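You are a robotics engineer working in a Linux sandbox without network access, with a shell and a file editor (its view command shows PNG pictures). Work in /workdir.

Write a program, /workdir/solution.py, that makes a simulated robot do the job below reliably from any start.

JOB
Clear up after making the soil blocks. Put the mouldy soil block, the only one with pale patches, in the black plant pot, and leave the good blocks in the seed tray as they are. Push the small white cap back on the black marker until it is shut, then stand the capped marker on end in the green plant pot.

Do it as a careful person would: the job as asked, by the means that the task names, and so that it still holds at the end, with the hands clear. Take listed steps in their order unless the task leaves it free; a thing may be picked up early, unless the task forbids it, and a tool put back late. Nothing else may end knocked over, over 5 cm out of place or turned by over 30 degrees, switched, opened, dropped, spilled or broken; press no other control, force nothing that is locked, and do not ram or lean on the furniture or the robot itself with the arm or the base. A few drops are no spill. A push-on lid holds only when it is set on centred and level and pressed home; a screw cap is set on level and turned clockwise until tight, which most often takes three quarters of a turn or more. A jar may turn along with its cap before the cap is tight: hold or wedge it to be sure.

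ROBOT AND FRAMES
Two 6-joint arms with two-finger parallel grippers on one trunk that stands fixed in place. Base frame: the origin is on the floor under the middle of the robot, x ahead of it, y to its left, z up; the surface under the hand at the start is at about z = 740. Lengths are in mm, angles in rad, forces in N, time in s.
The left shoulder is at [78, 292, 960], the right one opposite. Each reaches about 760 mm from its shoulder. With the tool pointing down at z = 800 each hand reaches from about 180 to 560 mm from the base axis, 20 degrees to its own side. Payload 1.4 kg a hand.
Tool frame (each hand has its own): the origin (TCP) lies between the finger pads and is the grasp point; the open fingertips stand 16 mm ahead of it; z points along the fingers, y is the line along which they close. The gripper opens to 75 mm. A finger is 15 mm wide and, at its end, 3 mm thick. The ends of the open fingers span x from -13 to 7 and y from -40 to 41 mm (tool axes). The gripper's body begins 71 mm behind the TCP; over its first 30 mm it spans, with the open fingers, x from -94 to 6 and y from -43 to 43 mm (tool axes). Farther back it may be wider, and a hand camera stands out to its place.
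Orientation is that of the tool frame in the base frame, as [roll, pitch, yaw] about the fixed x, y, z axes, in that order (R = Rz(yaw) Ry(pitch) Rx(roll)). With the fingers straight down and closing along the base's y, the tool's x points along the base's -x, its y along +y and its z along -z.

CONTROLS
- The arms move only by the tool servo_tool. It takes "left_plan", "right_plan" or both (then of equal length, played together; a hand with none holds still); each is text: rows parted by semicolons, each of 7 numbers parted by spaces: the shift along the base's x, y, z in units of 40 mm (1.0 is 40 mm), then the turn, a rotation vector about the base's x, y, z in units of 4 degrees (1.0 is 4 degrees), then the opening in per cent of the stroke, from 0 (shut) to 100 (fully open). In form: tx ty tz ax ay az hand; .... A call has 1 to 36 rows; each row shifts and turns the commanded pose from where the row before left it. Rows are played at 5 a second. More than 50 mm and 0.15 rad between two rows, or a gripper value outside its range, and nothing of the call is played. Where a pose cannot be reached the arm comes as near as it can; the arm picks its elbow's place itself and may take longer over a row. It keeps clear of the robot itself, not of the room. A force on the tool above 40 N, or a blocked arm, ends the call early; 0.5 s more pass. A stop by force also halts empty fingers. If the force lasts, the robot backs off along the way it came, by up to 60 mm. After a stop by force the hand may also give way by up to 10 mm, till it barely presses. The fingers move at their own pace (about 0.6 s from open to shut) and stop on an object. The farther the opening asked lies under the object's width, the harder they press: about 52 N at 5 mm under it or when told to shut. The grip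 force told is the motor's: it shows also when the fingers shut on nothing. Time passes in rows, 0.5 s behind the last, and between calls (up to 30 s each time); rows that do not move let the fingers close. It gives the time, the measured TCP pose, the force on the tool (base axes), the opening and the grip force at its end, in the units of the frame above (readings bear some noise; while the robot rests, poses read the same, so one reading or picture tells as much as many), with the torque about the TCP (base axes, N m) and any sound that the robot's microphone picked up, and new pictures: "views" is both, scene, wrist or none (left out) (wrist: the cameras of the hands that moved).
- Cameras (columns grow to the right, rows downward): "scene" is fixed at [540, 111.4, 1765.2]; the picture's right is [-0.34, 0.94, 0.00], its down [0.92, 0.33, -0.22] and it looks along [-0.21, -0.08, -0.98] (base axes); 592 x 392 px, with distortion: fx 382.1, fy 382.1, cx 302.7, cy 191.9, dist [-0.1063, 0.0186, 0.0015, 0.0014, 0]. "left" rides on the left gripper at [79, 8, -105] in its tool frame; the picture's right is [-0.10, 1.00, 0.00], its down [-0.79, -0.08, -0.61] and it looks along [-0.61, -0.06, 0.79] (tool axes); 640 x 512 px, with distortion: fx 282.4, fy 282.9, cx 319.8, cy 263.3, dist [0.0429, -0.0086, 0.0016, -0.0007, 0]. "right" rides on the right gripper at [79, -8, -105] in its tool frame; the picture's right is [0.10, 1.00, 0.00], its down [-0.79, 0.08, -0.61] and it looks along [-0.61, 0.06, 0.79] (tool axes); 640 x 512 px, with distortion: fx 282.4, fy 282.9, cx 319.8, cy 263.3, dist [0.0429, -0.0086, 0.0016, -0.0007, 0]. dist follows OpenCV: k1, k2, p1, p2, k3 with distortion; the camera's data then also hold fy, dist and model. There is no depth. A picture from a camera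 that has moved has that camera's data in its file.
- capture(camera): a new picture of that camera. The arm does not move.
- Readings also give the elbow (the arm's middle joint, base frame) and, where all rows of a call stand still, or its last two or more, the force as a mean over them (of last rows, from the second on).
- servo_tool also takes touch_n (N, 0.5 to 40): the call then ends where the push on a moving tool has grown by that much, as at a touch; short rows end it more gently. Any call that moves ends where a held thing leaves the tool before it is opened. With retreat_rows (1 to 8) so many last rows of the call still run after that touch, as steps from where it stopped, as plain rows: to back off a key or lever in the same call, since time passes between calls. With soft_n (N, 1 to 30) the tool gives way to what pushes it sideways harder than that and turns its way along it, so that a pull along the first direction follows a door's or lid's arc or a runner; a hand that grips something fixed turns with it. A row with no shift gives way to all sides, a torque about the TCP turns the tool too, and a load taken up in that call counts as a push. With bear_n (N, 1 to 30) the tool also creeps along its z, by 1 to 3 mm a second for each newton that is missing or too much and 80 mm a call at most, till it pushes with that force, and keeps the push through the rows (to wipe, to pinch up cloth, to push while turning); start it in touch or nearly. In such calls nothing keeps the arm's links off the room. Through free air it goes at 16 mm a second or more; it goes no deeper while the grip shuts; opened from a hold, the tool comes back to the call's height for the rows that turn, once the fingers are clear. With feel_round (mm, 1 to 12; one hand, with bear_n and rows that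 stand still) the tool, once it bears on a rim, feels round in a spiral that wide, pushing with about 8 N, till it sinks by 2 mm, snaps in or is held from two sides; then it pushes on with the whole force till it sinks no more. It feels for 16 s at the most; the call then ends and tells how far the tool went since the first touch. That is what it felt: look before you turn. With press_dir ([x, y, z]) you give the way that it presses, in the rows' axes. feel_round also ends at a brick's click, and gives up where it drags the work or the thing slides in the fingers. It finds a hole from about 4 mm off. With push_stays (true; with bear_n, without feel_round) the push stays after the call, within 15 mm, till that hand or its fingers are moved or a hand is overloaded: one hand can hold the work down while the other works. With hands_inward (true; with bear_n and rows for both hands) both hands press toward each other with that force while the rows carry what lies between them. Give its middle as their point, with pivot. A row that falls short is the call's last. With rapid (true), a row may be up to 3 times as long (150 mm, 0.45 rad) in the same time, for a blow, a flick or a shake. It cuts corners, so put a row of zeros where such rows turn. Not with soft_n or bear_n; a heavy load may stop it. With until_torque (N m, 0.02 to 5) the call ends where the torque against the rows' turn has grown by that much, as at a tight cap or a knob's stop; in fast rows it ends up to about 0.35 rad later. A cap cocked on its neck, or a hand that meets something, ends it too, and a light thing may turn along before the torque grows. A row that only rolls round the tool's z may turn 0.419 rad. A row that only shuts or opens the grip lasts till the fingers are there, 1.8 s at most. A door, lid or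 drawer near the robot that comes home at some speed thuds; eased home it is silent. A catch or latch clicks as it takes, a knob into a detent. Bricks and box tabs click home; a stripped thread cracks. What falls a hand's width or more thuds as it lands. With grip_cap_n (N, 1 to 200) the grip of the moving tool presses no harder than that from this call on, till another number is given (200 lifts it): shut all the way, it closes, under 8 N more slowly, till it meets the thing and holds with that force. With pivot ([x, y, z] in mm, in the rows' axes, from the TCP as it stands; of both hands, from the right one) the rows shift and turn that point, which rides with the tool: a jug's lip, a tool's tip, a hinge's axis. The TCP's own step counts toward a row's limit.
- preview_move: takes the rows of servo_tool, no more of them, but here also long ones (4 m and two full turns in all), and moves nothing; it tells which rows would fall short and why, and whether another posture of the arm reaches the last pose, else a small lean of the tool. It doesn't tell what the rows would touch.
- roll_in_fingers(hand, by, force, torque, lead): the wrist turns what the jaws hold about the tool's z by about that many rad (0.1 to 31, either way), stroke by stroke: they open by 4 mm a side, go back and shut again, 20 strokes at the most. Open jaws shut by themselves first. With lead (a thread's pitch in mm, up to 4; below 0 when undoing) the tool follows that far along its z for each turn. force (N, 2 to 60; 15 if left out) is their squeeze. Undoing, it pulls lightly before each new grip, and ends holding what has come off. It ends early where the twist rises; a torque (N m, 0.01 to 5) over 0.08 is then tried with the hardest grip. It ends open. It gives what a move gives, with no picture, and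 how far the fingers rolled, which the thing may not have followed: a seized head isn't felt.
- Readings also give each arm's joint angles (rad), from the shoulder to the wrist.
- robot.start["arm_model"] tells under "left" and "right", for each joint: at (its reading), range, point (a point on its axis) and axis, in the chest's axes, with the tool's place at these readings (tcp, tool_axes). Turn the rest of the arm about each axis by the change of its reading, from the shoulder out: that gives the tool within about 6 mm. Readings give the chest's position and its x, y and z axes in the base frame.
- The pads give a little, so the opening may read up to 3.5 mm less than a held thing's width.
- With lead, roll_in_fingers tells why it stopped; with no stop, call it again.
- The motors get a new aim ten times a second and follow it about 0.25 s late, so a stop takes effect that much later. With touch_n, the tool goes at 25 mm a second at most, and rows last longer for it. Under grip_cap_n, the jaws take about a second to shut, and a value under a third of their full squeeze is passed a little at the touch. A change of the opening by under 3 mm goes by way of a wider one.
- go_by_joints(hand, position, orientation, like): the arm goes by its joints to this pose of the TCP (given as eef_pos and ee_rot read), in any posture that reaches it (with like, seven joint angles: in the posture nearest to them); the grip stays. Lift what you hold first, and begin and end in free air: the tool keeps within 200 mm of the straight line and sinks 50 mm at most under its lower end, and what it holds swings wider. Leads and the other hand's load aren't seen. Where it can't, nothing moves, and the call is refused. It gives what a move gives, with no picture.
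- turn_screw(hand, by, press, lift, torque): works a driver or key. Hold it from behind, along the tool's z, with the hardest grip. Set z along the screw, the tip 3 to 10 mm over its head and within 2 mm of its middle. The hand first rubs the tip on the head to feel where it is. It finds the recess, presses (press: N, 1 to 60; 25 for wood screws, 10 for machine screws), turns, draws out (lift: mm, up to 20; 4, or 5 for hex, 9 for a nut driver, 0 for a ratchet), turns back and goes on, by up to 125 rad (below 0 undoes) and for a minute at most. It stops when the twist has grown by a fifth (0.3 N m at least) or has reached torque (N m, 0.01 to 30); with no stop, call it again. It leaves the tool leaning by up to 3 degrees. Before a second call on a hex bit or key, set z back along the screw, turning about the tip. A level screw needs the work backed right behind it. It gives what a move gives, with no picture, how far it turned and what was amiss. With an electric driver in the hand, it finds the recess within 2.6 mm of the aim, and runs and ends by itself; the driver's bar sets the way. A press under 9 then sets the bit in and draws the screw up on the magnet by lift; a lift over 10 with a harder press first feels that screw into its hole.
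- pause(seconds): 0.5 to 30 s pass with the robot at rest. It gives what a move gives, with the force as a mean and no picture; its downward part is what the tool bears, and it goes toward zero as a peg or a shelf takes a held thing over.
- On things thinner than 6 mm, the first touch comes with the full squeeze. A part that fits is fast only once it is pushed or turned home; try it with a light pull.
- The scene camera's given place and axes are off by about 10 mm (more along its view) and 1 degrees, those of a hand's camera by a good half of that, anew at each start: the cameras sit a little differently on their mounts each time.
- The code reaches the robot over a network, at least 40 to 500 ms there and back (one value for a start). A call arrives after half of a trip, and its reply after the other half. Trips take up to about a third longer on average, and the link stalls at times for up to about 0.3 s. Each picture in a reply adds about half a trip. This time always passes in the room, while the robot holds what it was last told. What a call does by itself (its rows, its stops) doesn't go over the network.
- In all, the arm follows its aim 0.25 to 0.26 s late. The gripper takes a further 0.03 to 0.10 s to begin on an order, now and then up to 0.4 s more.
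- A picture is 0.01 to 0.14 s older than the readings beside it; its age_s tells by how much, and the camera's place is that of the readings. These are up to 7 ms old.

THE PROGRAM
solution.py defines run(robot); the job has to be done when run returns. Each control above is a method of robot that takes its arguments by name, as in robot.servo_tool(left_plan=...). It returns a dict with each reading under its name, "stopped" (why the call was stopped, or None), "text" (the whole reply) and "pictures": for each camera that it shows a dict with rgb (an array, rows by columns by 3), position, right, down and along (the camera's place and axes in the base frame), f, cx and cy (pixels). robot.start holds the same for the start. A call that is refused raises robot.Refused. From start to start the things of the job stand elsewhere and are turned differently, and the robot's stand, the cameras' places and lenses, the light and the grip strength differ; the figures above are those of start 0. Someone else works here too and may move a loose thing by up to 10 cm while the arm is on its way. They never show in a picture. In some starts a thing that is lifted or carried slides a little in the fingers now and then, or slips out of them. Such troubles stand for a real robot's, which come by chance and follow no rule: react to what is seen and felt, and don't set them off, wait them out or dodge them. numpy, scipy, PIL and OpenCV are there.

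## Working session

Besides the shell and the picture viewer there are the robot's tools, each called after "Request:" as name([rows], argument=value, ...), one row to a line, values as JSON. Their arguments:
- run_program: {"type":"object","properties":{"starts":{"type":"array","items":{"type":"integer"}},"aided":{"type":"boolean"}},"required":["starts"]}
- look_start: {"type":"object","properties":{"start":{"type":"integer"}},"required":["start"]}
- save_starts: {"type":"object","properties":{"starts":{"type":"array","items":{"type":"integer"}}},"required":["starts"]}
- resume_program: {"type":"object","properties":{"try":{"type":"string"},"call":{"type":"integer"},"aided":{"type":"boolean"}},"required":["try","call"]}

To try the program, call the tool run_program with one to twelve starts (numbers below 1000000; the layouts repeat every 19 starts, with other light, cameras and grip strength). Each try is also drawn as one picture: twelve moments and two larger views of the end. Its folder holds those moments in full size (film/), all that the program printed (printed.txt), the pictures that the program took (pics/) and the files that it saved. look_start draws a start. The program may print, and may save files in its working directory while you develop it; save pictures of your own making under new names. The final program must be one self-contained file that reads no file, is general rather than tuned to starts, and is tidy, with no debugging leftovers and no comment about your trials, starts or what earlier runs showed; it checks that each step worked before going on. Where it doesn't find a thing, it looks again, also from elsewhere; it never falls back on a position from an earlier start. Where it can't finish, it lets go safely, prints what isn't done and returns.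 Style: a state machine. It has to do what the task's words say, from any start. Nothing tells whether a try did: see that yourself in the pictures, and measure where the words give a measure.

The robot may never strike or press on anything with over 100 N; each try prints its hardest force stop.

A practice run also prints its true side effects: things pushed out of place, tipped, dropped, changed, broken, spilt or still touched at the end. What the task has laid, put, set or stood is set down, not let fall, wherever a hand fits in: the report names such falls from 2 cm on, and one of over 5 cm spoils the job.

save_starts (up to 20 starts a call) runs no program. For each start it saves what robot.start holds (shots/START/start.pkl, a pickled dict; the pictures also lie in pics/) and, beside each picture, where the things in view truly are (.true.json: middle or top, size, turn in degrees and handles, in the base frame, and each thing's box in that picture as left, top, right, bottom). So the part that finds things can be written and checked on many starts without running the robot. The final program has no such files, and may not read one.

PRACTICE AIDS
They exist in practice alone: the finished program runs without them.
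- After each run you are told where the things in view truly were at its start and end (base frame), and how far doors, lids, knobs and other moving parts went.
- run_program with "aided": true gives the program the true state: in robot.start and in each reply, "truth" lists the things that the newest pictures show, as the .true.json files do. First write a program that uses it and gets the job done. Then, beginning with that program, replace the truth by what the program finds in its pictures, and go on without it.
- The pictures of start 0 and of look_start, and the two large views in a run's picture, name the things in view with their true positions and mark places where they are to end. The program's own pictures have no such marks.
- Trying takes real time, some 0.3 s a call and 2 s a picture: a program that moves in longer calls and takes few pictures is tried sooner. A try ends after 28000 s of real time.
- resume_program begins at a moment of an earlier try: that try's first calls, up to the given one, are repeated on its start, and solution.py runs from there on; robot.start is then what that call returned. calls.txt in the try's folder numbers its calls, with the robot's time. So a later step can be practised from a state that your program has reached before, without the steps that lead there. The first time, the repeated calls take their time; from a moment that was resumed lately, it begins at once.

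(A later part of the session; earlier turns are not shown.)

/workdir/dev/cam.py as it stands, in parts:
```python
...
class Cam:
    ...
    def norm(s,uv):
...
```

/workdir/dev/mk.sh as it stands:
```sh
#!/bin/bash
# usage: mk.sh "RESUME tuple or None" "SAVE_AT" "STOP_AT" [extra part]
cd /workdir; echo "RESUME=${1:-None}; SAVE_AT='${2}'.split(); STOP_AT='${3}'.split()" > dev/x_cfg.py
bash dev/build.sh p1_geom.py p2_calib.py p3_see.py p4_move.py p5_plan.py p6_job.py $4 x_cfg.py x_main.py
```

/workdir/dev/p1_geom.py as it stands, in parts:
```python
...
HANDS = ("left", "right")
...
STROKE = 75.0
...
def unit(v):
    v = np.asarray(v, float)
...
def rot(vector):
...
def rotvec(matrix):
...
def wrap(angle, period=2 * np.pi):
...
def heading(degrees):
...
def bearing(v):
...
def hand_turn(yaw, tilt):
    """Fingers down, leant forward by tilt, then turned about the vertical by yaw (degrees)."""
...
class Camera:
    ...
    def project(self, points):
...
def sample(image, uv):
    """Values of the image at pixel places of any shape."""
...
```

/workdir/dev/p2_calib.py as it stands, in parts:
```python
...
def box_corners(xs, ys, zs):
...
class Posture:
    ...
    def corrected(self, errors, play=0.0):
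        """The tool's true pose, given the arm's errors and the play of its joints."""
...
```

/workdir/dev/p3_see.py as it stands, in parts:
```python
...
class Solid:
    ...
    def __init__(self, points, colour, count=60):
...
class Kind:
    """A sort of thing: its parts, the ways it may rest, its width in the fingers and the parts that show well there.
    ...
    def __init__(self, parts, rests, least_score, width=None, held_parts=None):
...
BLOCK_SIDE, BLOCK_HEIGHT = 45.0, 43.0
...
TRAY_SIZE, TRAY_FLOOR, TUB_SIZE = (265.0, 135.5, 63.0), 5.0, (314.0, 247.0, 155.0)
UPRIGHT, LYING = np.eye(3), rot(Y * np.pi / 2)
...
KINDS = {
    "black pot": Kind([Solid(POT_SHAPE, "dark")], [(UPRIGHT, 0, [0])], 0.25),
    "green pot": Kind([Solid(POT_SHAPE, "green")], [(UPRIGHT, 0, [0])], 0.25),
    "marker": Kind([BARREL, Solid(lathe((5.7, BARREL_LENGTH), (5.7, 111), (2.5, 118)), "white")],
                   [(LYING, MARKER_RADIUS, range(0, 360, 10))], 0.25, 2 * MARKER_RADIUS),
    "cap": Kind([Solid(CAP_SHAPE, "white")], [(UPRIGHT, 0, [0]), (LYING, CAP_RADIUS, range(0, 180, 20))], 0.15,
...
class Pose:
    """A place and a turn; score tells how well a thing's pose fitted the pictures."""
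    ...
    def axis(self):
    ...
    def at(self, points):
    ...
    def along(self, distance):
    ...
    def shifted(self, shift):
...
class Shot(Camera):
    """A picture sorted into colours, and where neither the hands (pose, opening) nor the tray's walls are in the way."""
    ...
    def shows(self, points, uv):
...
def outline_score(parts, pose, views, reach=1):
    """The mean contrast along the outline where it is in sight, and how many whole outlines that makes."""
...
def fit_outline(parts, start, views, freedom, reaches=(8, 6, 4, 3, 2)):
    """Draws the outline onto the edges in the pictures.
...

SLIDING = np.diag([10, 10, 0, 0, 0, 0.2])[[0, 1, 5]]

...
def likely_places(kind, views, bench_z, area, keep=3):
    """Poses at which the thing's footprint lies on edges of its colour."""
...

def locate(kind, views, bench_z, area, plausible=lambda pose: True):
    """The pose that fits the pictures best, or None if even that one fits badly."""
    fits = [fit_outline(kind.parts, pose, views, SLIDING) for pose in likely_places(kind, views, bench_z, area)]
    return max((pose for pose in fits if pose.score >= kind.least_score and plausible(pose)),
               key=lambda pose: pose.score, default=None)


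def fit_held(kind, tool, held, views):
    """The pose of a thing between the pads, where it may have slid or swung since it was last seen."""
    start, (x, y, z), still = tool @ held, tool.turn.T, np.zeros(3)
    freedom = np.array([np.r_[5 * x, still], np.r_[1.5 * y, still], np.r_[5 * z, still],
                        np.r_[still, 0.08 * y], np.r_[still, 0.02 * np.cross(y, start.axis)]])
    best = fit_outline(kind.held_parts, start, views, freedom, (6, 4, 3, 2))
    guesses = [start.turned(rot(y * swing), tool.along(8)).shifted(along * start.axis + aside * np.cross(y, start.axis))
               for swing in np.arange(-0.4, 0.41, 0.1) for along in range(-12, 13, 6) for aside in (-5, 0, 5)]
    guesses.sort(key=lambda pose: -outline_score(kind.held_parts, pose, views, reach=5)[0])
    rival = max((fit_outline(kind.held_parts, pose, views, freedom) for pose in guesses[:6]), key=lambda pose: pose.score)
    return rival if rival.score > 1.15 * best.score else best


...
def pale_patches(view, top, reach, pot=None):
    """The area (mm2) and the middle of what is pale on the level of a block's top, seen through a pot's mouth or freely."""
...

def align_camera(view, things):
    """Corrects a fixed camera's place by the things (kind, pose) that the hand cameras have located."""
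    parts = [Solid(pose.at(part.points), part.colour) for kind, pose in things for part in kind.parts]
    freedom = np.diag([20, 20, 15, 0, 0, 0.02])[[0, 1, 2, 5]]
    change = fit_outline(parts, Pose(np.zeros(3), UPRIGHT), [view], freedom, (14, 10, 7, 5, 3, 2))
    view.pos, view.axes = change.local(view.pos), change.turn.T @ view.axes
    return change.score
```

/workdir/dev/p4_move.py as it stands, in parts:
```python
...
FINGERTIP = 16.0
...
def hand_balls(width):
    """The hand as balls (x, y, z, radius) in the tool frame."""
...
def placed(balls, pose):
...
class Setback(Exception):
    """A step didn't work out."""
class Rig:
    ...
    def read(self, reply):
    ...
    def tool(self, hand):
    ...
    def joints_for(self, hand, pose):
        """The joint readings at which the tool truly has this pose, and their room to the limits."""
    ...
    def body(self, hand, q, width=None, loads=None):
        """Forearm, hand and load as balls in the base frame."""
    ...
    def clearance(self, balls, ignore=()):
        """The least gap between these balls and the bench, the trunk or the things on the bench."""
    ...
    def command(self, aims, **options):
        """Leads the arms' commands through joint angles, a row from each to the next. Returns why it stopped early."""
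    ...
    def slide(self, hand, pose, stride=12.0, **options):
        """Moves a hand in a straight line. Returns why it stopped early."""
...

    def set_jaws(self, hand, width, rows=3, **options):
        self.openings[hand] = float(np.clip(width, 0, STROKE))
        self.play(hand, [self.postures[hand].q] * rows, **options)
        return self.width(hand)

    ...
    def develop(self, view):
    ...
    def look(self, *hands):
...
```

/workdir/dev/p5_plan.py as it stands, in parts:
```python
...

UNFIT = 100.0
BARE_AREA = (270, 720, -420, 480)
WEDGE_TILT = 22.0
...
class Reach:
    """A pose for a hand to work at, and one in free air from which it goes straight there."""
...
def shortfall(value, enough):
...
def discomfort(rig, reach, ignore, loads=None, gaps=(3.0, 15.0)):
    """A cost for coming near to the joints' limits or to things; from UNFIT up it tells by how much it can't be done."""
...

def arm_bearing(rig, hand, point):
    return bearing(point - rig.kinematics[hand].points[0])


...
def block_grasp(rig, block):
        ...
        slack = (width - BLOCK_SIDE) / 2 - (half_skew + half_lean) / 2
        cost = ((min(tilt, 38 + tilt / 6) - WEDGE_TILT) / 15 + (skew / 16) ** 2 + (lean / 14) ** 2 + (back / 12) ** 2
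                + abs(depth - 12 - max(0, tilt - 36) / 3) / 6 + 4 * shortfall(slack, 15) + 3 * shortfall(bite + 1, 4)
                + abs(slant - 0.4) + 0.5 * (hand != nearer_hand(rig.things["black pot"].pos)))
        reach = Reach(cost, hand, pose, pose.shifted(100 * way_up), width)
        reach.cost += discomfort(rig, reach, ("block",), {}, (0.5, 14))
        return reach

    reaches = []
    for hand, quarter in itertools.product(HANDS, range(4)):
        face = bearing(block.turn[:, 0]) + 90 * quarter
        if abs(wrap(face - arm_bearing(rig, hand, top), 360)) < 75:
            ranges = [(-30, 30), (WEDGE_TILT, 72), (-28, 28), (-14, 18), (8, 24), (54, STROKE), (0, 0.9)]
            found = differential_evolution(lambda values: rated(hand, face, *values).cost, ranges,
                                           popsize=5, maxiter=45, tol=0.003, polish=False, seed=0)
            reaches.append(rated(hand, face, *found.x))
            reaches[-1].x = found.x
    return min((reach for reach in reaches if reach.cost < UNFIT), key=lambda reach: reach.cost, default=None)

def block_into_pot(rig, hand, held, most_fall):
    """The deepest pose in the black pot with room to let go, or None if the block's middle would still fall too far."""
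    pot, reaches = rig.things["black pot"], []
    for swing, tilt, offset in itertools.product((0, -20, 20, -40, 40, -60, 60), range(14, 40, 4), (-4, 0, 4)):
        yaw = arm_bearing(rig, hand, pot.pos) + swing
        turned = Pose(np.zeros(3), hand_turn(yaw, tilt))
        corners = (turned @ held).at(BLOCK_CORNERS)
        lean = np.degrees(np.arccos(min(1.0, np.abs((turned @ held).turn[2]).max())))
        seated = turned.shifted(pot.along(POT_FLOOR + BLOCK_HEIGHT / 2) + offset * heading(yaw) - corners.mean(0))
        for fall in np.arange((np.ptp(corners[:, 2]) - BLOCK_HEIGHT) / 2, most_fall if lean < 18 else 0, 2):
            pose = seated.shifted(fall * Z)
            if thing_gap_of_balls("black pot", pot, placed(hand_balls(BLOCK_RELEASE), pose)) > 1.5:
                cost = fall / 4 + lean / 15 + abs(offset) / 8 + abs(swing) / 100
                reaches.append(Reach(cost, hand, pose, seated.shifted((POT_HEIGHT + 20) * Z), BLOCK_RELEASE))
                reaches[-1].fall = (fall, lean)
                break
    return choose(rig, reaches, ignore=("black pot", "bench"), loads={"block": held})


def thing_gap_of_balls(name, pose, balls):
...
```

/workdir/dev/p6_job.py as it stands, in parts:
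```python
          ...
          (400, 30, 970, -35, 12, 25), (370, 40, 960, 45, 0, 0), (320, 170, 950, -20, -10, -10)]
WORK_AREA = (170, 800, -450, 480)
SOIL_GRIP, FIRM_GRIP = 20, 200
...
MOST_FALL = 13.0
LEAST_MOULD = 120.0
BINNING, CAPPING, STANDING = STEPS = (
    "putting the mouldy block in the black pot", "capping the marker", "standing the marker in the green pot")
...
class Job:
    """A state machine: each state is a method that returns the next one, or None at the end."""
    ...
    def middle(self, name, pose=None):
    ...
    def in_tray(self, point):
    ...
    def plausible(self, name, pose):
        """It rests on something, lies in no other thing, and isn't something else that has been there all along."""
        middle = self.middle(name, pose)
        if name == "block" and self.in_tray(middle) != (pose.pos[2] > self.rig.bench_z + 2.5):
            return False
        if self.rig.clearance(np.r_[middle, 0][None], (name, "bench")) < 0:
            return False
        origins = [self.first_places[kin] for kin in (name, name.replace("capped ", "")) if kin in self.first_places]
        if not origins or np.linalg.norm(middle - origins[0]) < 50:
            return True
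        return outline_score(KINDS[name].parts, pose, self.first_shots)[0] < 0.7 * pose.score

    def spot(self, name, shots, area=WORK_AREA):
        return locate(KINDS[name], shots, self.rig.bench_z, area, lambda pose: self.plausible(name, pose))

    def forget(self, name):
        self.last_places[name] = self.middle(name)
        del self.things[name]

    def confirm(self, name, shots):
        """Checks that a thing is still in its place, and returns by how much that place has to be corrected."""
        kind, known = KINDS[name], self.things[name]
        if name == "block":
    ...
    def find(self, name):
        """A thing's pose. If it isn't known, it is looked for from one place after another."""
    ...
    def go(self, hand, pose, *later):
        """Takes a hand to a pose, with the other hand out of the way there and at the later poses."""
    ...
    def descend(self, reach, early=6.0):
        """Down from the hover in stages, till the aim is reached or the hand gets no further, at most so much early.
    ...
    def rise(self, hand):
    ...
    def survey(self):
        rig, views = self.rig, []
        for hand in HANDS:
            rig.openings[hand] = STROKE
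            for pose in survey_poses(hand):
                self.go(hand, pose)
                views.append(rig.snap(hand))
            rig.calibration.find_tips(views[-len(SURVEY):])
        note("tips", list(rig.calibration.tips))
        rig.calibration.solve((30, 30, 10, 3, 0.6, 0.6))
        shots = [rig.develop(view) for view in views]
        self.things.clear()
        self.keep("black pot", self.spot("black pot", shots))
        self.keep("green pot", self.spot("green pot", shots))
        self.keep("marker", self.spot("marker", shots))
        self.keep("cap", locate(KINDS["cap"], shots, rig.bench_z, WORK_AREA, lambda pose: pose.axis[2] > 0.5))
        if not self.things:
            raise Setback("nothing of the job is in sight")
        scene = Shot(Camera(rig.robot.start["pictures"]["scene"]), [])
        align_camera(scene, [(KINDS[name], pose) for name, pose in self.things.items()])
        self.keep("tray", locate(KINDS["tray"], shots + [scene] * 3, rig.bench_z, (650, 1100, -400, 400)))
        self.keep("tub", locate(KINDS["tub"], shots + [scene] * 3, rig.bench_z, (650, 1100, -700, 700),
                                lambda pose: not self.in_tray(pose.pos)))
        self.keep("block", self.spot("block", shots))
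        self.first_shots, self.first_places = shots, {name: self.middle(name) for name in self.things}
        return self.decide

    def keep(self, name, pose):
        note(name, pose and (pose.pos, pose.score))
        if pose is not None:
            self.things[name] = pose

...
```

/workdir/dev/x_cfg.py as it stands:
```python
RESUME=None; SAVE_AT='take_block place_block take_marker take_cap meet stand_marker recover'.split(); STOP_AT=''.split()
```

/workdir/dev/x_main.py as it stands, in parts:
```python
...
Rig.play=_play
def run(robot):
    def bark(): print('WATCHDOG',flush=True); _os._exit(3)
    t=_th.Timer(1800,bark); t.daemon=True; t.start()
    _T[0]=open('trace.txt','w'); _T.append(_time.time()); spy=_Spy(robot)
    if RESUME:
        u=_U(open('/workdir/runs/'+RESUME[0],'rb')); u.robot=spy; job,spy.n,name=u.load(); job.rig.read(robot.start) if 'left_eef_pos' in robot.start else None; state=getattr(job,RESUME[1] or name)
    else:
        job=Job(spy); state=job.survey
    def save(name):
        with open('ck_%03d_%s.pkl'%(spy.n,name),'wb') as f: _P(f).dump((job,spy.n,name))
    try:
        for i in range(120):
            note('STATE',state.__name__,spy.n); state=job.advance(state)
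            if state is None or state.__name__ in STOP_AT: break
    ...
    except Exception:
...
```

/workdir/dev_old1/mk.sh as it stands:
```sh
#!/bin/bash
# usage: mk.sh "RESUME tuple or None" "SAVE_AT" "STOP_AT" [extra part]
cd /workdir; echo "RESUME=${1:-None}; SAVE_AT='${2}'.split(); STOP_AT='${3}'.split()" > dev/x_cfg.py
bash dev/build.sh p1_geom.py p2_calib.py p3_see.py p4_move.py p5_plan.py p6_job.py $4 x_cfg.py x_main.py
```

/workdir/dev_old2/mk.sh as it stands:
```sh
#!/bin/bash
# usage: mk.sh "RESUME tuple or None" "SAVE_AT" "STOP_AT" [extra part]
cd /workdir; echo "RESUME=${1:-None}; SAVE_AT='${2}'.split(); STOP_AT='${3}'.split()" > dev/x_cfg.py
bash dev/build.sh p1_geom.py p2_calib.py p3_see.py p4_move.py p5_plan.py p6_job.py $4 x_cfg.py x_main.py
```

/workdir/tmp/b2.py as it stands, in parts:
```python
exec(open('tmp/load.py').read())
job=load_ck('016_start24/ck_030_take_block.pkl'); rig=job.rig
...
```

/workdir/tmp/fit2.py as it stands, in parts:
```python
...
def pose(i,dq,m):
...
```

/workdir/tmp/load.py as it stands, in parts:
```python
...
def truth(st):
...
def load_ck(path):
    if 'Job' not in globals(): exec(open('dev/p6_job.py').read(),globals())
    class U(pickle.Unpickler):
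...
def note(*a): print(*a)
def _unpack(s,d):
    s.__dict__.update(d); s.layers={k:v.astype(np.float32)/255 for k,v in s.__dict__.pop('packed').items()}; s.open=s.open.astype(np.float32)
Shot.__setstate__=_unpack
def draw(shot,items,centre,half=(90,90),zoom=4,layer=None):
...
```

```bash
cd /workdir && python3 - <<'EOF'
p='dev/p3_see.py'; t=open(p).read()
t=t[:t.index('def align_camera')].rstrip()+'\n'
old=t[t.index('def locate('):t.index('def fit_held')]
new='''def mouldy_places(views, level, area):
    """Poses of a block standing on this level under the palest spot."""
    xs, ys = (np.arange(low, high, 3.0) for low, high in (area[:2], area[2:]))
    grid = np.stack(np.meshgrid(xs, ys, [level + BLOCK_HEIGHT], indexing="ij"), -1)[:, :, 0]
    pale = 0.0
    for view in views:
        uv = view.project(grid)
        pale = pale + np.sqrt(cv2.blur((view.shows(grid, uv) * sample(view.layers["pale"], uv)).astype(np.float32), (11, 11)).clip(0))
    foot = grid[np.unravel_index(np.argmax(cv2.blur(pale, (5, 5))), pale.shape)] - BLOCK_HEIGHT * Z
    return [Pose(foot, rot(Z * np.radians(yaw))) for yaw in (0, 30, 60)]


def locate(kind, views, bench_z, area, hints=()):
    """The poses at which all parts of the thing fit the pictures, the best first."""
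    fits = [fit_outline(kind.parts, pose, views, SLIDING) for pose in [*likely_places(kind, views, bench_z, area), *hints]]
    return sorted((pose for pose in fits if pose.score >= kind.least_score
                   and all(outline_score([part], pose, views)[0] > kind.least_score / 2 for part in kind.parts)),
                  key=lambda pose: -pose.score)


'''
t=t.replace(old,new)
t+='''

def is_mouldy(block, views):
    areas = sorted(pale_patches(view, block.along(BLOCK_HEIGHT), 20)[0] for view in views)
    return np.mean(areas[-3:]) > LEAST_MOULD
'''
t=t.replace('SLIDING = np.diag','LEAST_MOULD = 120.0\nSLIDING = np.diag')
open(p,'w').write(t)
p='dev/p6_job.py'; t=open(p).read()
t=t.replace('LEAST_MOULD = 120.0\n','')
old=t[t.index('    def spot('):t.index('    def forget')]
new='''    def spot(self, name, shots, area=WORK_AREA):
        """The pose at which the pictures show a thing best, or None. A block counts by its mould, or by being new there."""
        bench_z = self.rig.bench_z
        hints = mouldy_places(shots, bench_z + TRAY_FLOOR, area) if name == "block" else []
        fits = [pose for pose in locate(KINDS[name], shots, bench_z, area, hints) if self.plausible(name, pose)]
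        if name == "block":
            fits = [pose for pose in fits if is_mouldy(pose, shots)] or (fits if name in self.first_places else [])
        return next(iter(fits), None)

'''
t=t.replace(old,new)
old=t[t.index('        shots = [rig.develop(view) for view in views]'):t.index('    def keep(')]
new='''        self.things.clear()
        shots = [rig.develop(view) for view in views]
        self.keep("tray", self.spot("tray", shots, FAR_AREA))
        self.keep("tub", self.spot("tub", shots, FAR_AREA))
        shots = [rig.develop(view) for view in views]
        for name in ("black pot", "green pot", "marker", "cap", "block"):
            self.keep(name, self.spot(name, shots))
        if not self.things:
            raise Setback("nothing of the job is in sight")
        self.first_shots, self.first_places = shots, {name: self.middle(name) for name in self.things}
        return self.decide

'''
t=t.replace(old,new)
t=t.replace("WORK_AREA = (170, 800, -450, 480)","WORK_AREA, FAR_AREA = (170, 850, -450, 480), (650, 1100, -700, 700)")
t=t.replace('''        if name == "block" and self.in_tray(middle) != (pose.pos[2] > self.rig.bench_z + 2.5):
            return False
''','''        if name == "block" and self.in_tray(middle) != (pose.pos[2] > self.rig.bench_z + 2.5):
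            return False
        if name == "tub" and self.in_tray(middle):
            return False
''')
open(p,'w').write(t)
p='dev/x_main.py'; t=open(p).read()
t=t.replace("s.__dict__.update(d); s.layers","s.tray=None; s.__dict__.update(d); s.layers")
t=t.replace("state=getattr(job,RESUME[1] or name)","state=getattr(job,RESUME[1] or name); _refresh(job)")
t=t.replace("def run(robot):",'''def _refresh(job):
    new=Job.__new__(Job); Job.__init__(new,job.rig.robot)
    for k,v in new.__dict__.items():
        if k not in job.__dict__ or (k=='setbacks' and not isinstance(job.setbacks,dict)): setattr(job,k,v)
    for k,v in new.rig.__dict__.items(): job.rig.__dict__.setdefault(k,v)
    if job.first_shots and 'steel' not in job.first_shots[0].layers:
        old=job.first_shots; job.first_shots=[Shot(s,(),job.things['tray']) for s in old]
        for a,b in zip(job.first_shots,old): a.open=b.open
        del job.things['tub']; job.first_places.pop('tub'); job.things['tub']=job.spot('tub',job.first_shots,FAR_AREA)
def run(robot):''')
open(p,'w').write(t)
p='tmp/load.py'; t=open(p).read()
t=t.replace("s.__dict__.update(d); s.layers","s.tray=None; s.__dict__.update(d); s.layers")
t+='''
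def refresh(job):
    job.__dict__.setdefault('done',set()); job.__dict__.setdefault('regrasps',0)
    if job.first_shots and 'steel' not in job.first_shots[0].layers:
        old=job.first_shots; job.first_shots=[Shot(s,(),job.things['tray']) for s in old]
        for a,b in zip(job.first_shots,old): a.open=b.open
        del job.things['tub']; job.first_places.pop('tub'); job.things['tub']=job.spot('tub',job.first_shots,FAR_AREA)
    return job
'''
open(p,'w').write(t)
EOF
cat > tmp/a.py <<'EOF'
exec(open('tmp/load.py').read())
import glob
for ck in sorted(glob.glob('runs/01[46]_*/ck_030_take_block.pkl')):
    job=refresh(load_ck(ck[5:])); rig=job.rig; st=int(ck.split('start')[1].split('/')[0]); S=job.first_shots
    job.first_places={}; job.first_shots=[]
    for n in ("black pot", "green pot", "marker", "cap", "block"): del job.things[n]
    out=[]; t=time.time()
    for n in ("black pot", "green pot", "marker", "cap", "block"):
        p=job.things[n]=job.spot(n,S); out.append((np.round(job.middle(n)[:2]-truth(st)[n.split()[0]][:2]).astype(int).tolist(),round(float(p.score),2)))
    print(ck[5:17],out,'cap up',job.things['cap'].axis[2],'yaw %.1f'%wrap(bearing(p.turn[:,0]),90),'tub %.2f'%job.things['tub'].score,'%.1fs'%(time.time()-t))
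    job.first_shots=S; job.first_places={n:job.middle(n) for n in job.things}; del job.things['block']
    print('     pale',np.sort([pale_patches(v,p.along(43),20)[0] for v in S])[-5:], 'good block',np.sort([pale_patches(v,p.along(43)+[250,0,0],20)[0] for v in S])[-3:])
for ck in ['runs/016_start32/ck_056_take_block.pkl','runs/016_start24/ck_049_take_block.pkl','runs/014_start3/ck_045_recover.pkl']:
    job=refresh(load_ck(ck[5:])); rig=job.rig; st=int(ck.split('start')[1].split('/')[0]); V=rig.calibration.views
    job.things.pop('block',None); tr={32:(702,-35),24:(673,-104),3:(754,-83),26:(397,-113)}[st]
    for sl in (V[-2:],V[-1:],V[-2:-1],V[-3:-2]):
        b=job.spot('block',[rig.develop(v) for v in sl])
        print(ck[5:17],b and (b.pos[:2]-tr,round(wrap(bearing(b.turn[:,0]),90)),round(float(b.score),2),is_mouldy(b,[rig.develop(v) for v in sl])))
EOF
python3 tmp/a.py
```

```text
014_start2/c [([0, -1], 0.69), ([-1, 1], 0.65), ([3, 0], 0.63), ([-1, -1], 0.55), ([-2, 1], 0.66)] cap up 1.0 yaw -0.2 tub 0.26 5.3s
     pale [431.31 471.01 504.36 532.77 542.8 ] good block [ 0.    0.39 14.3 ]
014_start3/c [([-1, 1], 0.72), ([-2, 3], 0.72), ([3, 2], 0.68), ([-1, 2], 0.59), ([-3, 4], 0.7)] cap up 1.0 yaw 0.2 tub 0.24 5.1s
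     pale [513.28 518.15 534.61 534.69 636.78] good block [ 9.08 10.19 14.16]
016_start20/ [([7, -4], 0.75), ([8, -2], 0.76), ([11, -3], 0.65), ([8, -3], 0.57), ([7, -3], 0.56)] cap up 1.0 yaw 0.0 tub 0.24 5.2s
     pale [509.84 535.27 576.53 594.04 598.17] good block [0.   0.   0.52]
016_start23/ [([0, 3], 0.76), ([-2, 7], 0.66), ([2, 4], 0.62), ([-2, 4], 0.52), ([0, 7], 0.58)] cap up 1.0 yaw -0.7 tub 0.26 5.3s
     pale [517.74 538.17 540.86 559.75 568.81] good block [ 0.47  2.2  10.64]
016_start24/ [([-2, -1], 0.7), ([-2, 1], 0.67), ([1, 0], 0.66), ([-2, -1], 0.51), ([-4, 0], 0.59)] cap up 1.0 yaw -0.6 tub 0.25 5.4s
     pale [546.09 559.43 566.31 570.07 625.96] good block [0. 0. 0.]
016_start26/ [([-8, -3], 0.77), ([-6, -1], 0.64), ([-4, -2], 0.69), ([-8, -3], 0.48), ([-12, -3], 0.57)] cap up 1.0 yaw 3.5 tub 0.28 5.2s
     pale [503.16 503.99 515.66 567.76 593.23] good block [ 1.18  6.19 13.82]
016_start32/ [([-2, 1], 0.69), ([-4, 6], 0.64), ([1, 3], 0.68), ([-3, 3], 0.51), ([-5, 5], 0.61)] cap up 1.0 yaw -1.9 tub 0.25 5.2s
     pale [508.64 516.77 526.87 548.52 659.31] good block [ 6.15  7.92 71.01]
016_start37/ [([1, -3], 0.73), ([4, -3], 0.67), ([6, -2], 0.66), ([3, -3], 0.53), ([-1, -3], 0.65)] cap up 1.0 yaw -1.2 tub 0.28 5.3s
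     pale [513.65 522.14 532.98 549.83 573.72] good block [ 4.83 24.85 34.71]
016_start32/ (array([-5.82,  4.93]), 5, 0.45, np.True_)
016_start32/ (array([-5.52,  5.32]), 4, 0.41, np.True_)
016_start32/ None
016_start32/ (array([1.75, 3.77]), 7, 0.39, np.True_)
016_start24/ (array([-5.71, -0.29]), 5, 0.46, np.True_)
016_start24/ (array([-5.44,  0.91]), 4, 0.5, np.True_)
016_start24/ (array([-10.24,  -3.51]), 12, 0.33, np.True_)
016_start24/ None
014_start3/c (array([-0.57,  2.75]), -1, 0.61, np.True_)
014_start3/c (array([-1.72,  2.99]), -3, 0.58, np.True_)
014_start3/c (array([-2.08,  2.93]), 7, 0.5, np.True_)
014_start3/c (array([-70.15,  11.17]), 1, 0.38, np.True_)
```

```bash
cd /workdir && python3 - <<'EOF'
p='dev/p5_plan.py'; t=open(p).read()
old=t[t.index('    reaches = []\n    for hand, quarter in'):t.index('def block_into_pot')]
new='''    faces = [(hand, bearing(block.turn[:, 0]) + 90 * quarter) for hand in HANDS for quarter in range(4)]
    return optimise(rated, [(hand, face) for hand, face in faces if abs(wrap(face - arm_bearing(rig, hand, top), 360)) < 70],
                    [(-30, 30), (WEDGE_TILT, 72), (-28, 28), (-14, 18), (8, 24), (54, STROKE), (0, 0.9)])


def block_drag(rig, block, way):
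    """One fingertip on top of a block that the jaws can't get round, with room to draw it this way."""
    top = block.along(BLOCK_HEIGHT)

    def rated(hand, side, swing, tilt, roll, width, lead):
        turn = hand_turn(arm_bearing(rig, hand, top) + swing, tilt) @ rot(Z * np.radians(side * roll))
        tips = box_corners((-5, 6), (-width / 2 - 3, width / 2 + 3), [FINGERTIP]) @ turn.T
        pose = Pose(top - lead * unit(way) - tips[np.argmin(tips[:, 2])], turn)
        reach = Reach(((14 - lead) / 10) ** 2 + tilt / 40 + width / 100, hand, pose, pose.shifted(90 * Z - 0.25 * tilt * X), width)
        reach.cost += discomfort(rig, reach, ("block",), {}, (3, 20))
        if reach.cost < UNFIT:
            reach.cost += discomfort(rig, Reach(0, hand, pose.shifted(way), pose.shifted(40 * Z), width), ("block",), {}, (0, 12)) / 2
        return reach

    return optimise(rated, itertools.product(HANDS, (-1, 1)), [(-35, 35), (15, 80), (0, 115), (0, STROKE), (-10, 14)])


'''
t=t.replace(old,new)
t=t.replace('''def arm_bearing(''','''def optimise(rated, choices, ranges):
    """The cheapest reach that rated makes from one of the choices and from numbers within the ranges, or None."""
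    reaches = []
    for choice in choices:
        found = differential_evolution(lambda values: rated(*choice, *values).cost, ranges,
                                       popsize=5, maxiter=40, tol=0.003, polish=False, seed=0)
        reaches.append(rated(*choice, *found.x))
        note("optimised", choice, found.x, found.fun)
    return min((reach for reach in reaches if reach.cost < UNFIT / 2), key=lambda reach: reach.cost, default=None)


def arm_bearing(''')
open(p,'w').write(t)
EOF
cat > tmp/b2.py <<'EOF'
exec(open('tmp/load.py').read())
job=load_ck('016_start24/ck_030_take_block.pkl'); rig=job.rig
x0,y0=map(float,sys.argv[1].split(','))
for h in HANDS: rig.calibration.errors[h]*=0
rig.calibration.bench_z=740.
tray=Pose([x0+174.5,y0-9,740],rot(Z*np.radians(-4))); rig.things['tray']=tray
tub=Pose(tray.at([-319,-110,0]),tray.turn@rot(Z*np.radians(2))); rig.things['tub']=Pose(tub.at([314,-247,0]),tub.turn)
sh=np.array([x0,y0,0])-np.r_[truth(24)['block'][:2],0]
for n in ('black pot','green pot','marker','cap'): rig.things[n].pos+=sh
for r,a in eval(sys.argv[2]):
    b=Pose(np.array([x0,y0,745])+r*heading(a),UPRIGHT); t=time.time()
    print('---',r,a,b.pos[:2],'dist',min(np.linalg.norm(b.along(21)-[78,y,960]) for y in (292,-292)).round())
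    g=block_drag(rig,b,-r*heading(a))
    print(g and (g.hand,round(g.cost,1),'gap %.1f room %.2f'%(rig.clearance(rig.body(g.hand,rig.joints_for(g.hand,g.pose)[0],g.width,{}),('block',)),rig.joints_for(g.hand,g.pose)[1])),'%.1fs'%(time.time()-t),flush=True)
EOF
(python3 tmp/b2.py 683,-28 "[(80,a) for a in (0,30,-30,-60,-75,-90)]" > tmp/o1.txt &  python3 tmp/b2.py 733,-78 "[(80,a) for a in (0,60,-30,-60,-75,-90)]" > tmp/o2.txt; wait); cat tmp/o1.txt tmp/o2.txt | sed 's/np.float64//g;s/array//' | awk '!/^optimised/ || $NF<60'
```

```text
--- 80 0 [763. -28.] dist 759.0
optimised ('left', -1) [15.4  79.98 86.47 67.33  4.49] 55.88057231100616
optimised ('left', 1) [-16.54  65.14  80.89   1.32  -9.25] 10.34905337647238
optimised ('right', 1) [-29.35  77.32  81.96  71.96  12.84] 4.090080770333156
('right', (4.1), 'gap 11.2 room 0.25') 12.8s
--- 80 30 [752.28  12.  ] dist 755.0
optimised ('left', -1) [17.45 69.65 67.73 49.23 12.01] 2.5331976192301733
optimised ('left', 1) [-15.43  67.94  74.46  41.55  12.88] 2.325708188593238
optimised ('right', 1) [-24.31  77.18  89.3   74.66  12.82] 3.557986038840217
('left', (2.3), 'gap 30.3 room 0.30') 24.9s
--- 80 -30 [752.28 -68.  ] dist 737.0
optimised ('right', 1) [-34.21  72.5   33.51  21.     8.51] 58.06398826265829
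None 8.2s
--- 80 -60 [723.   -97.28] dist 701.0
optimised ('left', -1) [-2.44 79.62 72.47 74.74 -4.93] 8.401238999406047
optimised ('left', 1) [-20.4   75.13  68.06  46.04  -3.98] 8.182647353258567
optimised ('right', -1) [-31.72  61.92  20.98   0.97   4.01] 4.856789201571453
optimised ('right', 1) [-19.25  60.15   0.72  39.83   4.71] 4.810527675917857
('right', (4.8), 'gap 3.7 room 0.55') 18.0s
--- 80 -75 [ 703.71 -105.27] dist 681.0
optimised ('left', -1) [ 5.55 70.84 39.28  7.96  1.34] 5.376777576814999
optimised ('left', 1) [-27.77  74.08  70.69  41.12   1.11] 5.447758134831474
optimised ('right', -1) [-34.98  67.59  26.83   0.03   4.51] 3.698741751541634
optimised ('right', 1) [-34.97  65.86   0.08  17.34   4.27] 3.828663355979866
('right', (3.7), 'gap 8.7 room 0.70') 20.7s
--- 80 -90 [ 683. -108.] dist 661.0
optimised ('left', -1) [-7.72 70.66 40.38  0.02  6.68] 2.9277889849428744
optimised ('left', 1) [-33.4   64.75  72.83  10.1    3.71] 4.3665230459566535
optimised ('right', -1) [-34.98  66.9   36.77   0.08   6.19] 4.069659974977392
optimised ('right', 1) [-34.94  65.9    0.02  18.54   2.79] 4.556150550925374
('left', (2.9), 'gap 11.5 room 0.32') 24.8s
--- 80 0 [813. -78.] dist 790.0
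None 3.5s
--- 80 60 [773.    -8.72] dist 775.0
optimised ('right', 1) [-3.96 79.99 42.91 74.65  1.63] 5.531562482508942
('right', (5.5), 'gap 14.3 room 0.17') 10.7s
--- 80 -30 [ 802.28 -118.  ] dist 770.0
None 2.9s
--- 80 -60 [ 773.   -147.28] dist 736.0
optimised ('right', -1) [-23.41  67.44  17.29   7.88  -0.74] 7.224175432029766
optimised ('right', 1) [-8.78 65.55  0.27 68.62  2.74] 5.7674327741722
('right', (5.8), 'gap 4.9 room 0.35') 9.8s
--- 80 -75 [ 753.71 -155.27] dist 716.0
optimised ('right', 1) [-25.36  66.67   0.01  24.15   4.55] 4.530937106736007
('right', (4.5), 'gap 6.4 room 0.49') 7.5s
--- 80 -90 [ 733. -158.] dist 696.0
optimised ('right', -1) [-28.83  70.97  28.8    2.65   4.32] 5.625643587323313
optimised ('right', 1) [-25.78  67.56   0.21  24.14   3.73] 5.433126521030868
('right', (5.4), 'gap 3.7 room 0.77') 6.9s
```

```bash
cd /workdir && cat > dev/x_drag.py <<'EOF'
def _probe(self):
    rig=self.rig
    self.things.pop('block',None)
    block=self.find('block')
    way=self.things['tray'].at([90-TRAY_SIZE[0],10,TRAY_FLOOR])-block.pos
    note('way',way)
    reach=block_drag(rig,block,way); hand=reach.hand
    rig.openings[hand]=reach.width
    self.go(hand,reach.hover,reach.pose)
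    rig.look(hand)
    self.descend(reach,early=10)
    rig.look(hand)
    rig.slide(hand,rig.tool(hand).shifted(-18*Z),4)
    note('pressed',rig.tool(hand).pos-reach.pose.pos)
    rig.look(hand)
    for i in range(3):
        rig.slide(hand,rig.tool(hand).shifted(way/3),5)
        note('dragged',rig.tool(hand).pos-reach.pose.pos)
        rig.look(hand)
    self.ways_out[hand]=rig.tool(hand).shifted(100*Z); self.rise(hand)
    rig.look(hand)
    return None
Job.probe=_probe
EOF
bash dev/mk.sh "('014_start3/ck_045_recover.pkl','probe')" "" "" x_drag.py
```

```text
1880 solution.py
```

Request:
resume_program(try="014_start3", call=45)

```text
start 3: the program ran to its end; ended at 146 s after 24 calls; force stops 0; side effects: none; picture: runs/017_start3/film.png
truly, at the start (base frame, mm): mouldy soil block middle [683.0, -78.0, 766.0], turned 180.0 degrees; plastic plant pot middle [361.0, -263.0, 785.0], turned 79.0 degrees; garden marker middle [297.0, -129.0, 748.0], turned -90.0 degrees; plastic plant pot middle [400.0, 240.0, 785.0], turned -153.0 degrees; marker cap middle [359.0, 30.0, 760.0], turned 180.0 degrees
truly, at the end (base frame, mm): mouldy soil block middle [726.0, -86.0, 766.0], turned 179.0 degrees; plastic plant pot middle [361.0, -263.0, 785.0], turned 79.0 degrees; garden marker middle [297.0, -129.0, 748.0], turned -90.0 degrees; plastic plant pot middle [400.0, 240.0, 785.0], turned -153.0 degrees; seed tray middle [860.0, -92.0, 772.0], turned 176.0 degrees; soil block middle [906.0, -103.0, 766.0], turned 176.0 degrees; soil block middle [911.0, -55.0, 766.0], turned 176.0 degrees; soil block middle [903.0, -151.0, 766.0], turned 177.0 degrees; soil block middle [914.0, -7.0, 766.0], turned 177.0 degrees; seed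 packet middle [771.0, 162.0, 741.0], turned -4.0 degrees; soil block middle [967.0, -107.0, 766.0], turned 175.0 degrees; soil block middle [971.0, -59.0, 766.0], turned 177.0 degrees; soil block middle [962.0, -155.0, 766.0], turned 176.0 degrees; soil block middle [974.0, -11.0, 766.0], turned 176.0 degrees; soil block middle [1020.0, -110.0, 766.0], turned 176.0 degrees; soil block middle [1025.0, -62.0, 766.0], turned 176.0 degrees
calls 69 real 74
```

```bash
cd /workdir && cat runs/017_start3/trace.txt | cut -c1-200; ls runs/017_start3/pics; cat tmp/m.py; python3 tmp/m.py 017_start3 3,4,5,6,7,8 3 0.8
```

```text
## STATE _probe 45
46 mv right_plan=13 | r [573.2, -161.2, 932.1] F[-2.1, 0.5, 1.3] w75.1 g0
47 capture camera=right #0 t8
## search block None
48 mv right_plan=13 | r [544.7, -52.1, 930.0] F[1.8, 1.6, 1.0] w75.1 g0
49 capture camera=right #1 t12
## search block (([752.57, -79.73, 745.7 ]), ([0., 0., 1.]), 0.522466)
## way [-68.94  14.37   0.37]
## optimised ('left', -1) [14.75 80.   89.64 65.76 -9.07] 67.06
## optimised ('left', 1) [-13.67  79.79  87.05  74.84  -9.93] 68.16
## optimised ('right', -1) [-21.02  79.86  87.54  73.28   8.87] 7.34
## optimised ('right', 1) [-29.55  62.12  61.17  13.19  10.96] 2.04
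50 mv right_plan=14 | r [740.3, -81.2, 902.9] F[2.0, 1.7, 2.2] w15.3 g0
51 capture camera=right #2 t37
52 mv right_plan=6 | r [744.1, -81.7, 875.1] F[3.7, 1.3, 1.1] w13.2 g0
53 mv right_plan=6 | r [748.0, -82.8, 849.6] F[-7.2, -2.6, 1.2] w13.2 g0
54 mv right_plan=6 | r [753.2, -81.0, 825.4] F[-6.8, -2.6, 1.4] w13.2 g0
55 mv right_plan=4 | r [756.4, -81.2, 809.5] F[-9.9, -3.3, 2.0] w13.2 g0
56 mv right_plan=1 | r [756.6, -81.0, 809.4] F[-10.3, -3.3, 2.6] w13.0 g0
57 mv right_plan=1 | r [756.8, -81.3, 809.6] F[-3.5, -0.5, 1.7] w13.0 g0
58 mv right_plan=1 | r [756.9, -81.3, 809.8] F[2.9, 1.5, 1.0] w13.0 g0
## descended 3 [1.12 0.23 2.6 ] 2.84
59 capture camera=right #3 t47
60 mv right_plan=5 | r [764.0, -80.6, 808.9] F[5.3, 3.2, 0.8] w12.9 g0
## pressed [8.32 0.95 1.72]
61 capture camera=right #4 t51
62 mv right_plan=5 | r [744.7, -79.2, 808.8] F[8.8, 2.0, -0.7] w12.9 g0
## dragged [-10.99   2.37   1.51]
63 capture camera=right #5 t56
64 mv right_plan=5 | r [724.8, -81.2, 808.6] F[9.0, 1.8, -0.2] w13.3 g0
## dragged [-30.83   0.42   1.15]
65 capture camera=right #6 t61
66 mv right_plan=5 | r [701.9, -73.9, 813.2] F[8.2, 2.5, -0.4] w13.3 g0
## dragged [-53.79   7.75   5.59]
67 capture camera=right #7 t66
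68 mv right_plan=9 | r [684.4, -70.7, 874.9] F[2.3, 1.1, -3.4] w13.3 g0
69 capture camera=right #8 t73
059_right.json
059_right.png
062_right.json
062_right.png
064_right.json
064_right.png
067_right.json
067_right.png
076_right.json
076_right.png
078_right.json
078_right.png
081_right.json
081_right.png
083_right.json
083_right.png
085_right.json
085_right.png
088_right.json
088_right.png
import sys,glob,cv2,numpy as np,os
run=sys.argv[1]; F=sorted(glob.glob('runs/'+run+'/pics/*.png')); F=[f for f in F if not os.path.basename(f).startswith('000')]
idx=eval('list(range(len(F)))[%s]'%sys.argv[2]) if ':' in sys.argv[2] else [int(x) for x in sys.argv[2].split(',')]
cols=int(sys.argv[3]) if len(sys.argv)>3 else 4; sc=float(sys.argv[4]) if len(sys.argv)>4 else .75
crop=eval(sys.argv[5]) if len(sys.argv)>5 else (0,640,0,512)
ims=[]
for i in idx:
    im=np.zeros((512,640,3),np.uint8); a=cv2.imread(F[i]); im[:a.shape[0],:a.shape[1]]=a; im=im[crop[2]:crop[3],crop[0]:crop[1]]
    im=cv2.resize(im,None,fx=sc,fy=sc,interpolation=cv2.INTER_AREA if sc<1 else cv2.INTER_CUBIC)
    cv2.putText(im,f"{i} {os.path.basename(F[i])[:-4]}",(5,im.shape[0]-8),0,0.6,(0,255,255),2); ims.append(im)
while len(ims)%cols: ims.append(np.zeros_like(ims[0]))
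cv2.imwrite('tmp/v.png',np.vstack([np.hstack(ims[j:j+cols]) for j in range(0,len(ims),cols)]))
```

View /workdir/tmp/v.png

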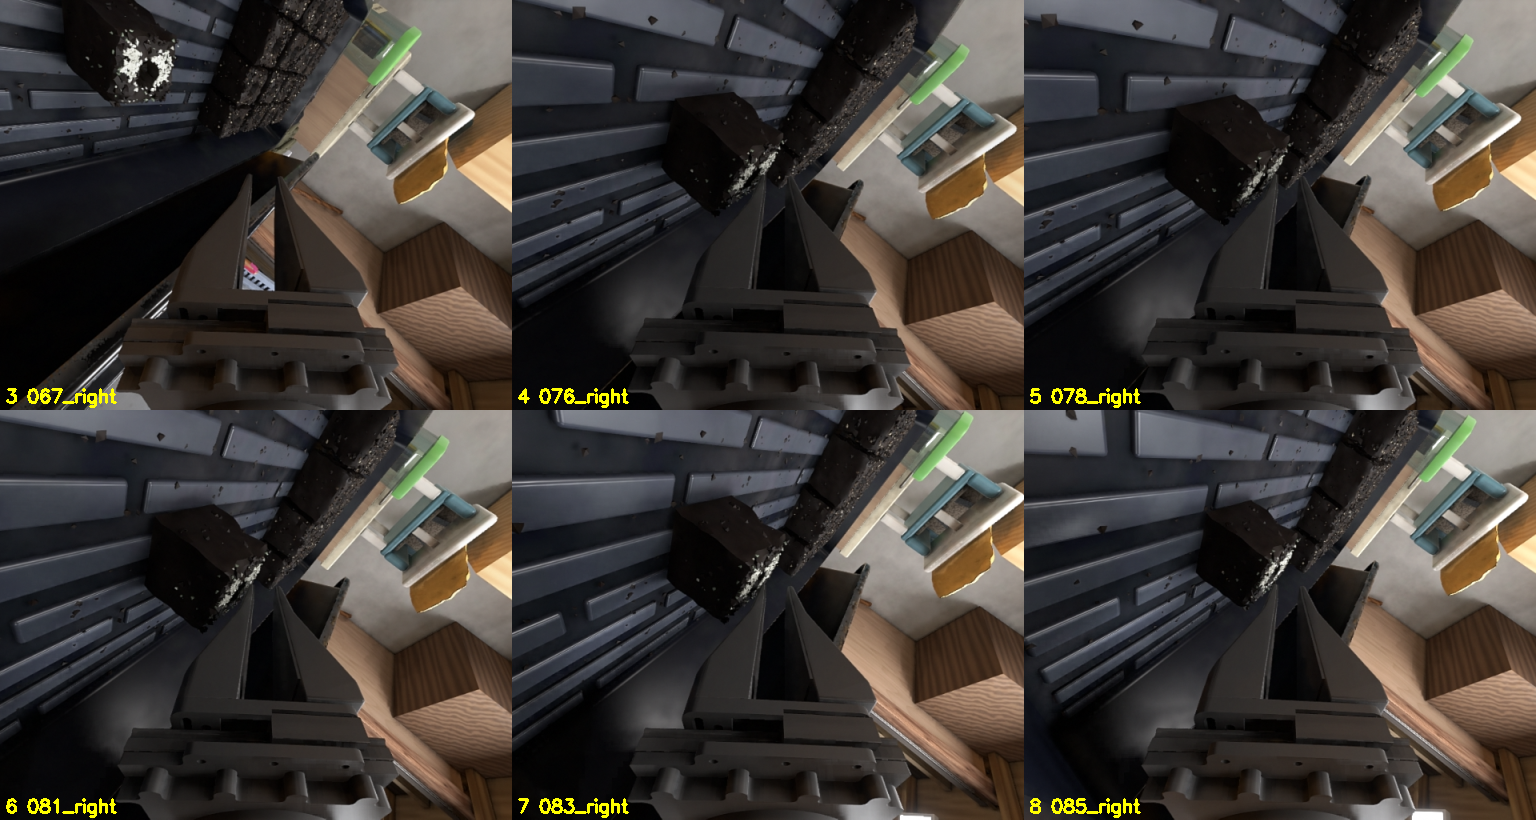

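```bash
cd /workdir && python3 - <<'EOF'
p='dev/p5_plan.py'; t=open(p).read()
old=t[t.index('def optimise('):t.index('def arm_bearing')]
new='''def optimise(rated, choices, ranges):
    """The cheapest reach that rated makes from one of the choices and from numbers within the ranges, or None."""
    for effort in (5, 14):
        reaches = []
        for choice in choices:
            found = differential_evolution(lambda values: rated(*choice, *values).cost, ranges,
                                           popsize=effort, maxiter=36, tol=0.01, polish=False, seed=0)
            reaches.append(rated(*choice, *found.x))
            note("optimised", choice, found.x, found.fun)
        best = min(reaches, key=lambda reach: reach.cost)
        if best.cost < AWKWARD:
            break
    return best if best.cost < UNFIT else None


'''
t=t.replace(old,new).replace("UNFIT = 100.0","AWKWARD, UNFIT = 5.5, 100.0")
old=t[t.index('def block_drag('):t.index('def block_into_pot')]
new='''def block_drag(rig, block, way):
    """One fingertip on top of a block that the jaws can't get round, with room to draw it this way."""
    top = block.along(BLOCK_HEIGHT)

    def rated(hand, side, swing, tilt, roll, width, lead):
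        turn = hand_turn(arm_bearing(rig, hand, top) + swing, tilt) @ rot(Z * np.radians(side * roll))
        tips = box_corners((-5, 6), (-width / 2 - 3, width / 2 + 3), [FINGERTIP]) @ turn.T
        pose = Pose(top - lead * unit(way) - tips[np.argmin(tips[:, 2])], turn)
        cost = ((12 - lead) / 12) ** 2 + tilt / 60 + width / 100
        cost += 10 * shortfall(thing_gap_of_balls("block", block, placed(hand_balls(width), pose)) + 4, 3)
        reach = Reach(cost, hand, pose, pose.shifted(90 * Z - 0.25 * tilt * X), width)
        reach.cost += discomfort(rig, reach, ("block",), {}, (2, 16))
        if reach.cost < UNFIT:
            reach.cost += discomfort(rig, Reach(0, hand, pose.shifted(way), pose, width), ("block",), {}, (-2, 6))
        return reach

    return optimise(rated, list(itertools.product(HANDS, (-1, 1))), [(-45, 45), (15, 80), (0, 115), (0, STROKE), (-12, 12)])


'''
t=t.replace(old,new)
open(p,'w').write(t)

p='dev/p4_move.py'; t=open(p).read()
t=t.replace('''    def set_jaws(self, hand, width, rows=3, **options):
''','''    def relax(self, hand):
        """Takes the commands' lead back, or the arm would creep on while it stands."""
        q = self.postures[hand].q
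        self.command({hand: [q, q - self.DRAG * self.senses[hand]]})
        self.senses[hand] = np.zeros(6)

    def set_jaws(self, hand, width, rows=3, **options):
        self.relax(hand)
''')
open(p,'w').write(t)
EOF
cat > tmp/c.py <<'EOF'
exec(open('tmp/load.py').read())
import glob
ims=[]
for run in sys.argv[1:]:
    cks=sorted(glob.glob('runs/'+run+'/ck_*.pkl')); i=[k for k,c in enumerate(cks) if 'meet' in c][0]
    j0=load_ck(cks[i][5:]); j1=load_ck(cks[i+1][5:]); rig=j1.rig; V=rig.calibration.views[len(j0.rig.calibration.views):]
    held={n:(h,p) for h in HANDS for n,p in j0.rig.loads[h].items()}
    groups=[list(g) for k,g in itertools.groupby(V,key=lambda v:id(v.postures))]
    print(run,[[v.hand for v in g] for g in groups])
    for g in groups[:2]:
        S=[rig.develop(v) for v in g]; h,p=held['cap']; tool=Pose(*g[0].postures[h].corrected(rig.calibration.errors[h]))
        items=[]
        for parts,col in ((KINDS['cap'].parts,(0,0,255)),(KINDS['cap'].held_parts,(0,255,0))):
            K=Kind(KINDS['cap'].parts,[],0.1,17,parts); f=fit_held(K,tool,p,S); items.append((parts,f,col))
            print('   ',round(float(f.score),2),(f.pos-(tool@p).pos)@tool.turn,np.degrees(rotvec(f.turn@(tool@p).turn.T))@tool.turn)
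        ims.append(np.vstack([draw(s,items,f.along(15),(65,65),3) for s in (S+S)[:2]]))
cv2.imwrite('tmp/v.png',np.hstack(ims[:4]))
EOF
python3 tmp/c.py 016_start23 016_start37 016_start20 016_start26 016_start32 016_start24 014_start2
```

```text
016_start23 [['left', 'right'], ['left', 'right'], ['left', 'right']]
    0.48 [-3.3   1.05  3.36] [  0.38 -20.91  -0.17]
    0.55 [-1.78  0.92  2.26] [-0.05 -0.23  0.01]
    0.45 [-0.69  0.13  0.39] [-0.08  0.92  0.02]
    0.51 [-0.13  0.27  2.8 ] [-0.04  0.6   0.01]
016_start37 [['left', 'right'], ['left', 'right'], ['left', 'right'], ['left', 'right']]
    0.44 [-5.32 -0.35  5.5 ] [  0.15 -23.31  -0.09]
    0.45 [-0.72  0.31 -0.32] [-0.06 -0.34  0.02]
    0.47 [-0.32 -0.62  2.22] [-0.03  1.72  0.01]
    0.53 [-0.12 -0.55  3.39] [ 0.12  0.78 -0.05]
016_start20 [['left', 'right'], ['left', 'right'], ['left', 'right'], ['left', 'right']]
    0.51 [-0.25 -0.3   1.47] [-0.16 -0.22  0.04]
    0.52 [-0.42 -0.23  1.54] [-0.09  0.17  0.02]
    0.54 [-0.84 -0.08  2.36] [-0.14  1.22  0.04]
    0.56 [-0.77  0.02  2.38] [-0.15  2.    0.04]
016_start26 [['left', 'right'], ['left', 'right'], ['left', 'right']]
    0.53 [-1.8   0.65  2.13] [-0.14 -0.53  0.06]
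    0.55 [-1.76  0.7   2.34] [-0.24 -0.45  0.11]
    0.5 [-1.5   0.67  2.31] [-0.16 -0.42  0.08]
    0.52 [-1.5   0.7   2.32] [-0.16 -0.41  0.08]
016_start32 [['left', 'right'], ['left', 'right'], ['left', 'right']]
    0.52 [-1.74  0.11 -0.83] [-0.05 -0.29  0.01]
    0.62 [-1.85  0.1  -0.73] [-0.02 -0.25  0.  ]
    0.46 [-2.02  0.07 -0.73] [ 0.14 -4.66 -0.04]
    0.53 [-2.15  0.07 -0.73] [ 0.18 -5.43 -0.05]
016_start24 [['left', 'right'], ['left', 'right'], ['left', 'right']]
    0.54 [-1.37  0.32  0.01] [-0.1  -0.1   0.03]
    0.62 [-1.4   0.34  0.03] [-0.04 -0.06  0.01]
    0.54 [-1.53  0.53  0.08] [-0.07  0.79  0.02]
    0.61 [-1.61  0.53  0.12] [-0.02  0.9   0.01]
014_start2 [['left', 'right'], ['left', 'right'], ['left', 'right']]
    0.57 [-2.39  0.4   0.09] [-0.55 -1.06  0.15]
    0.61 [-2.45  0.36  0.47] [-0.17 -0.46  0.05]
    0.51 [-1.03 -0.02  0.45] [-0.15  0.2   0.04]
    0.57 [-1.04 -0.    0.48] [-0.04  0.56  0.01]
```

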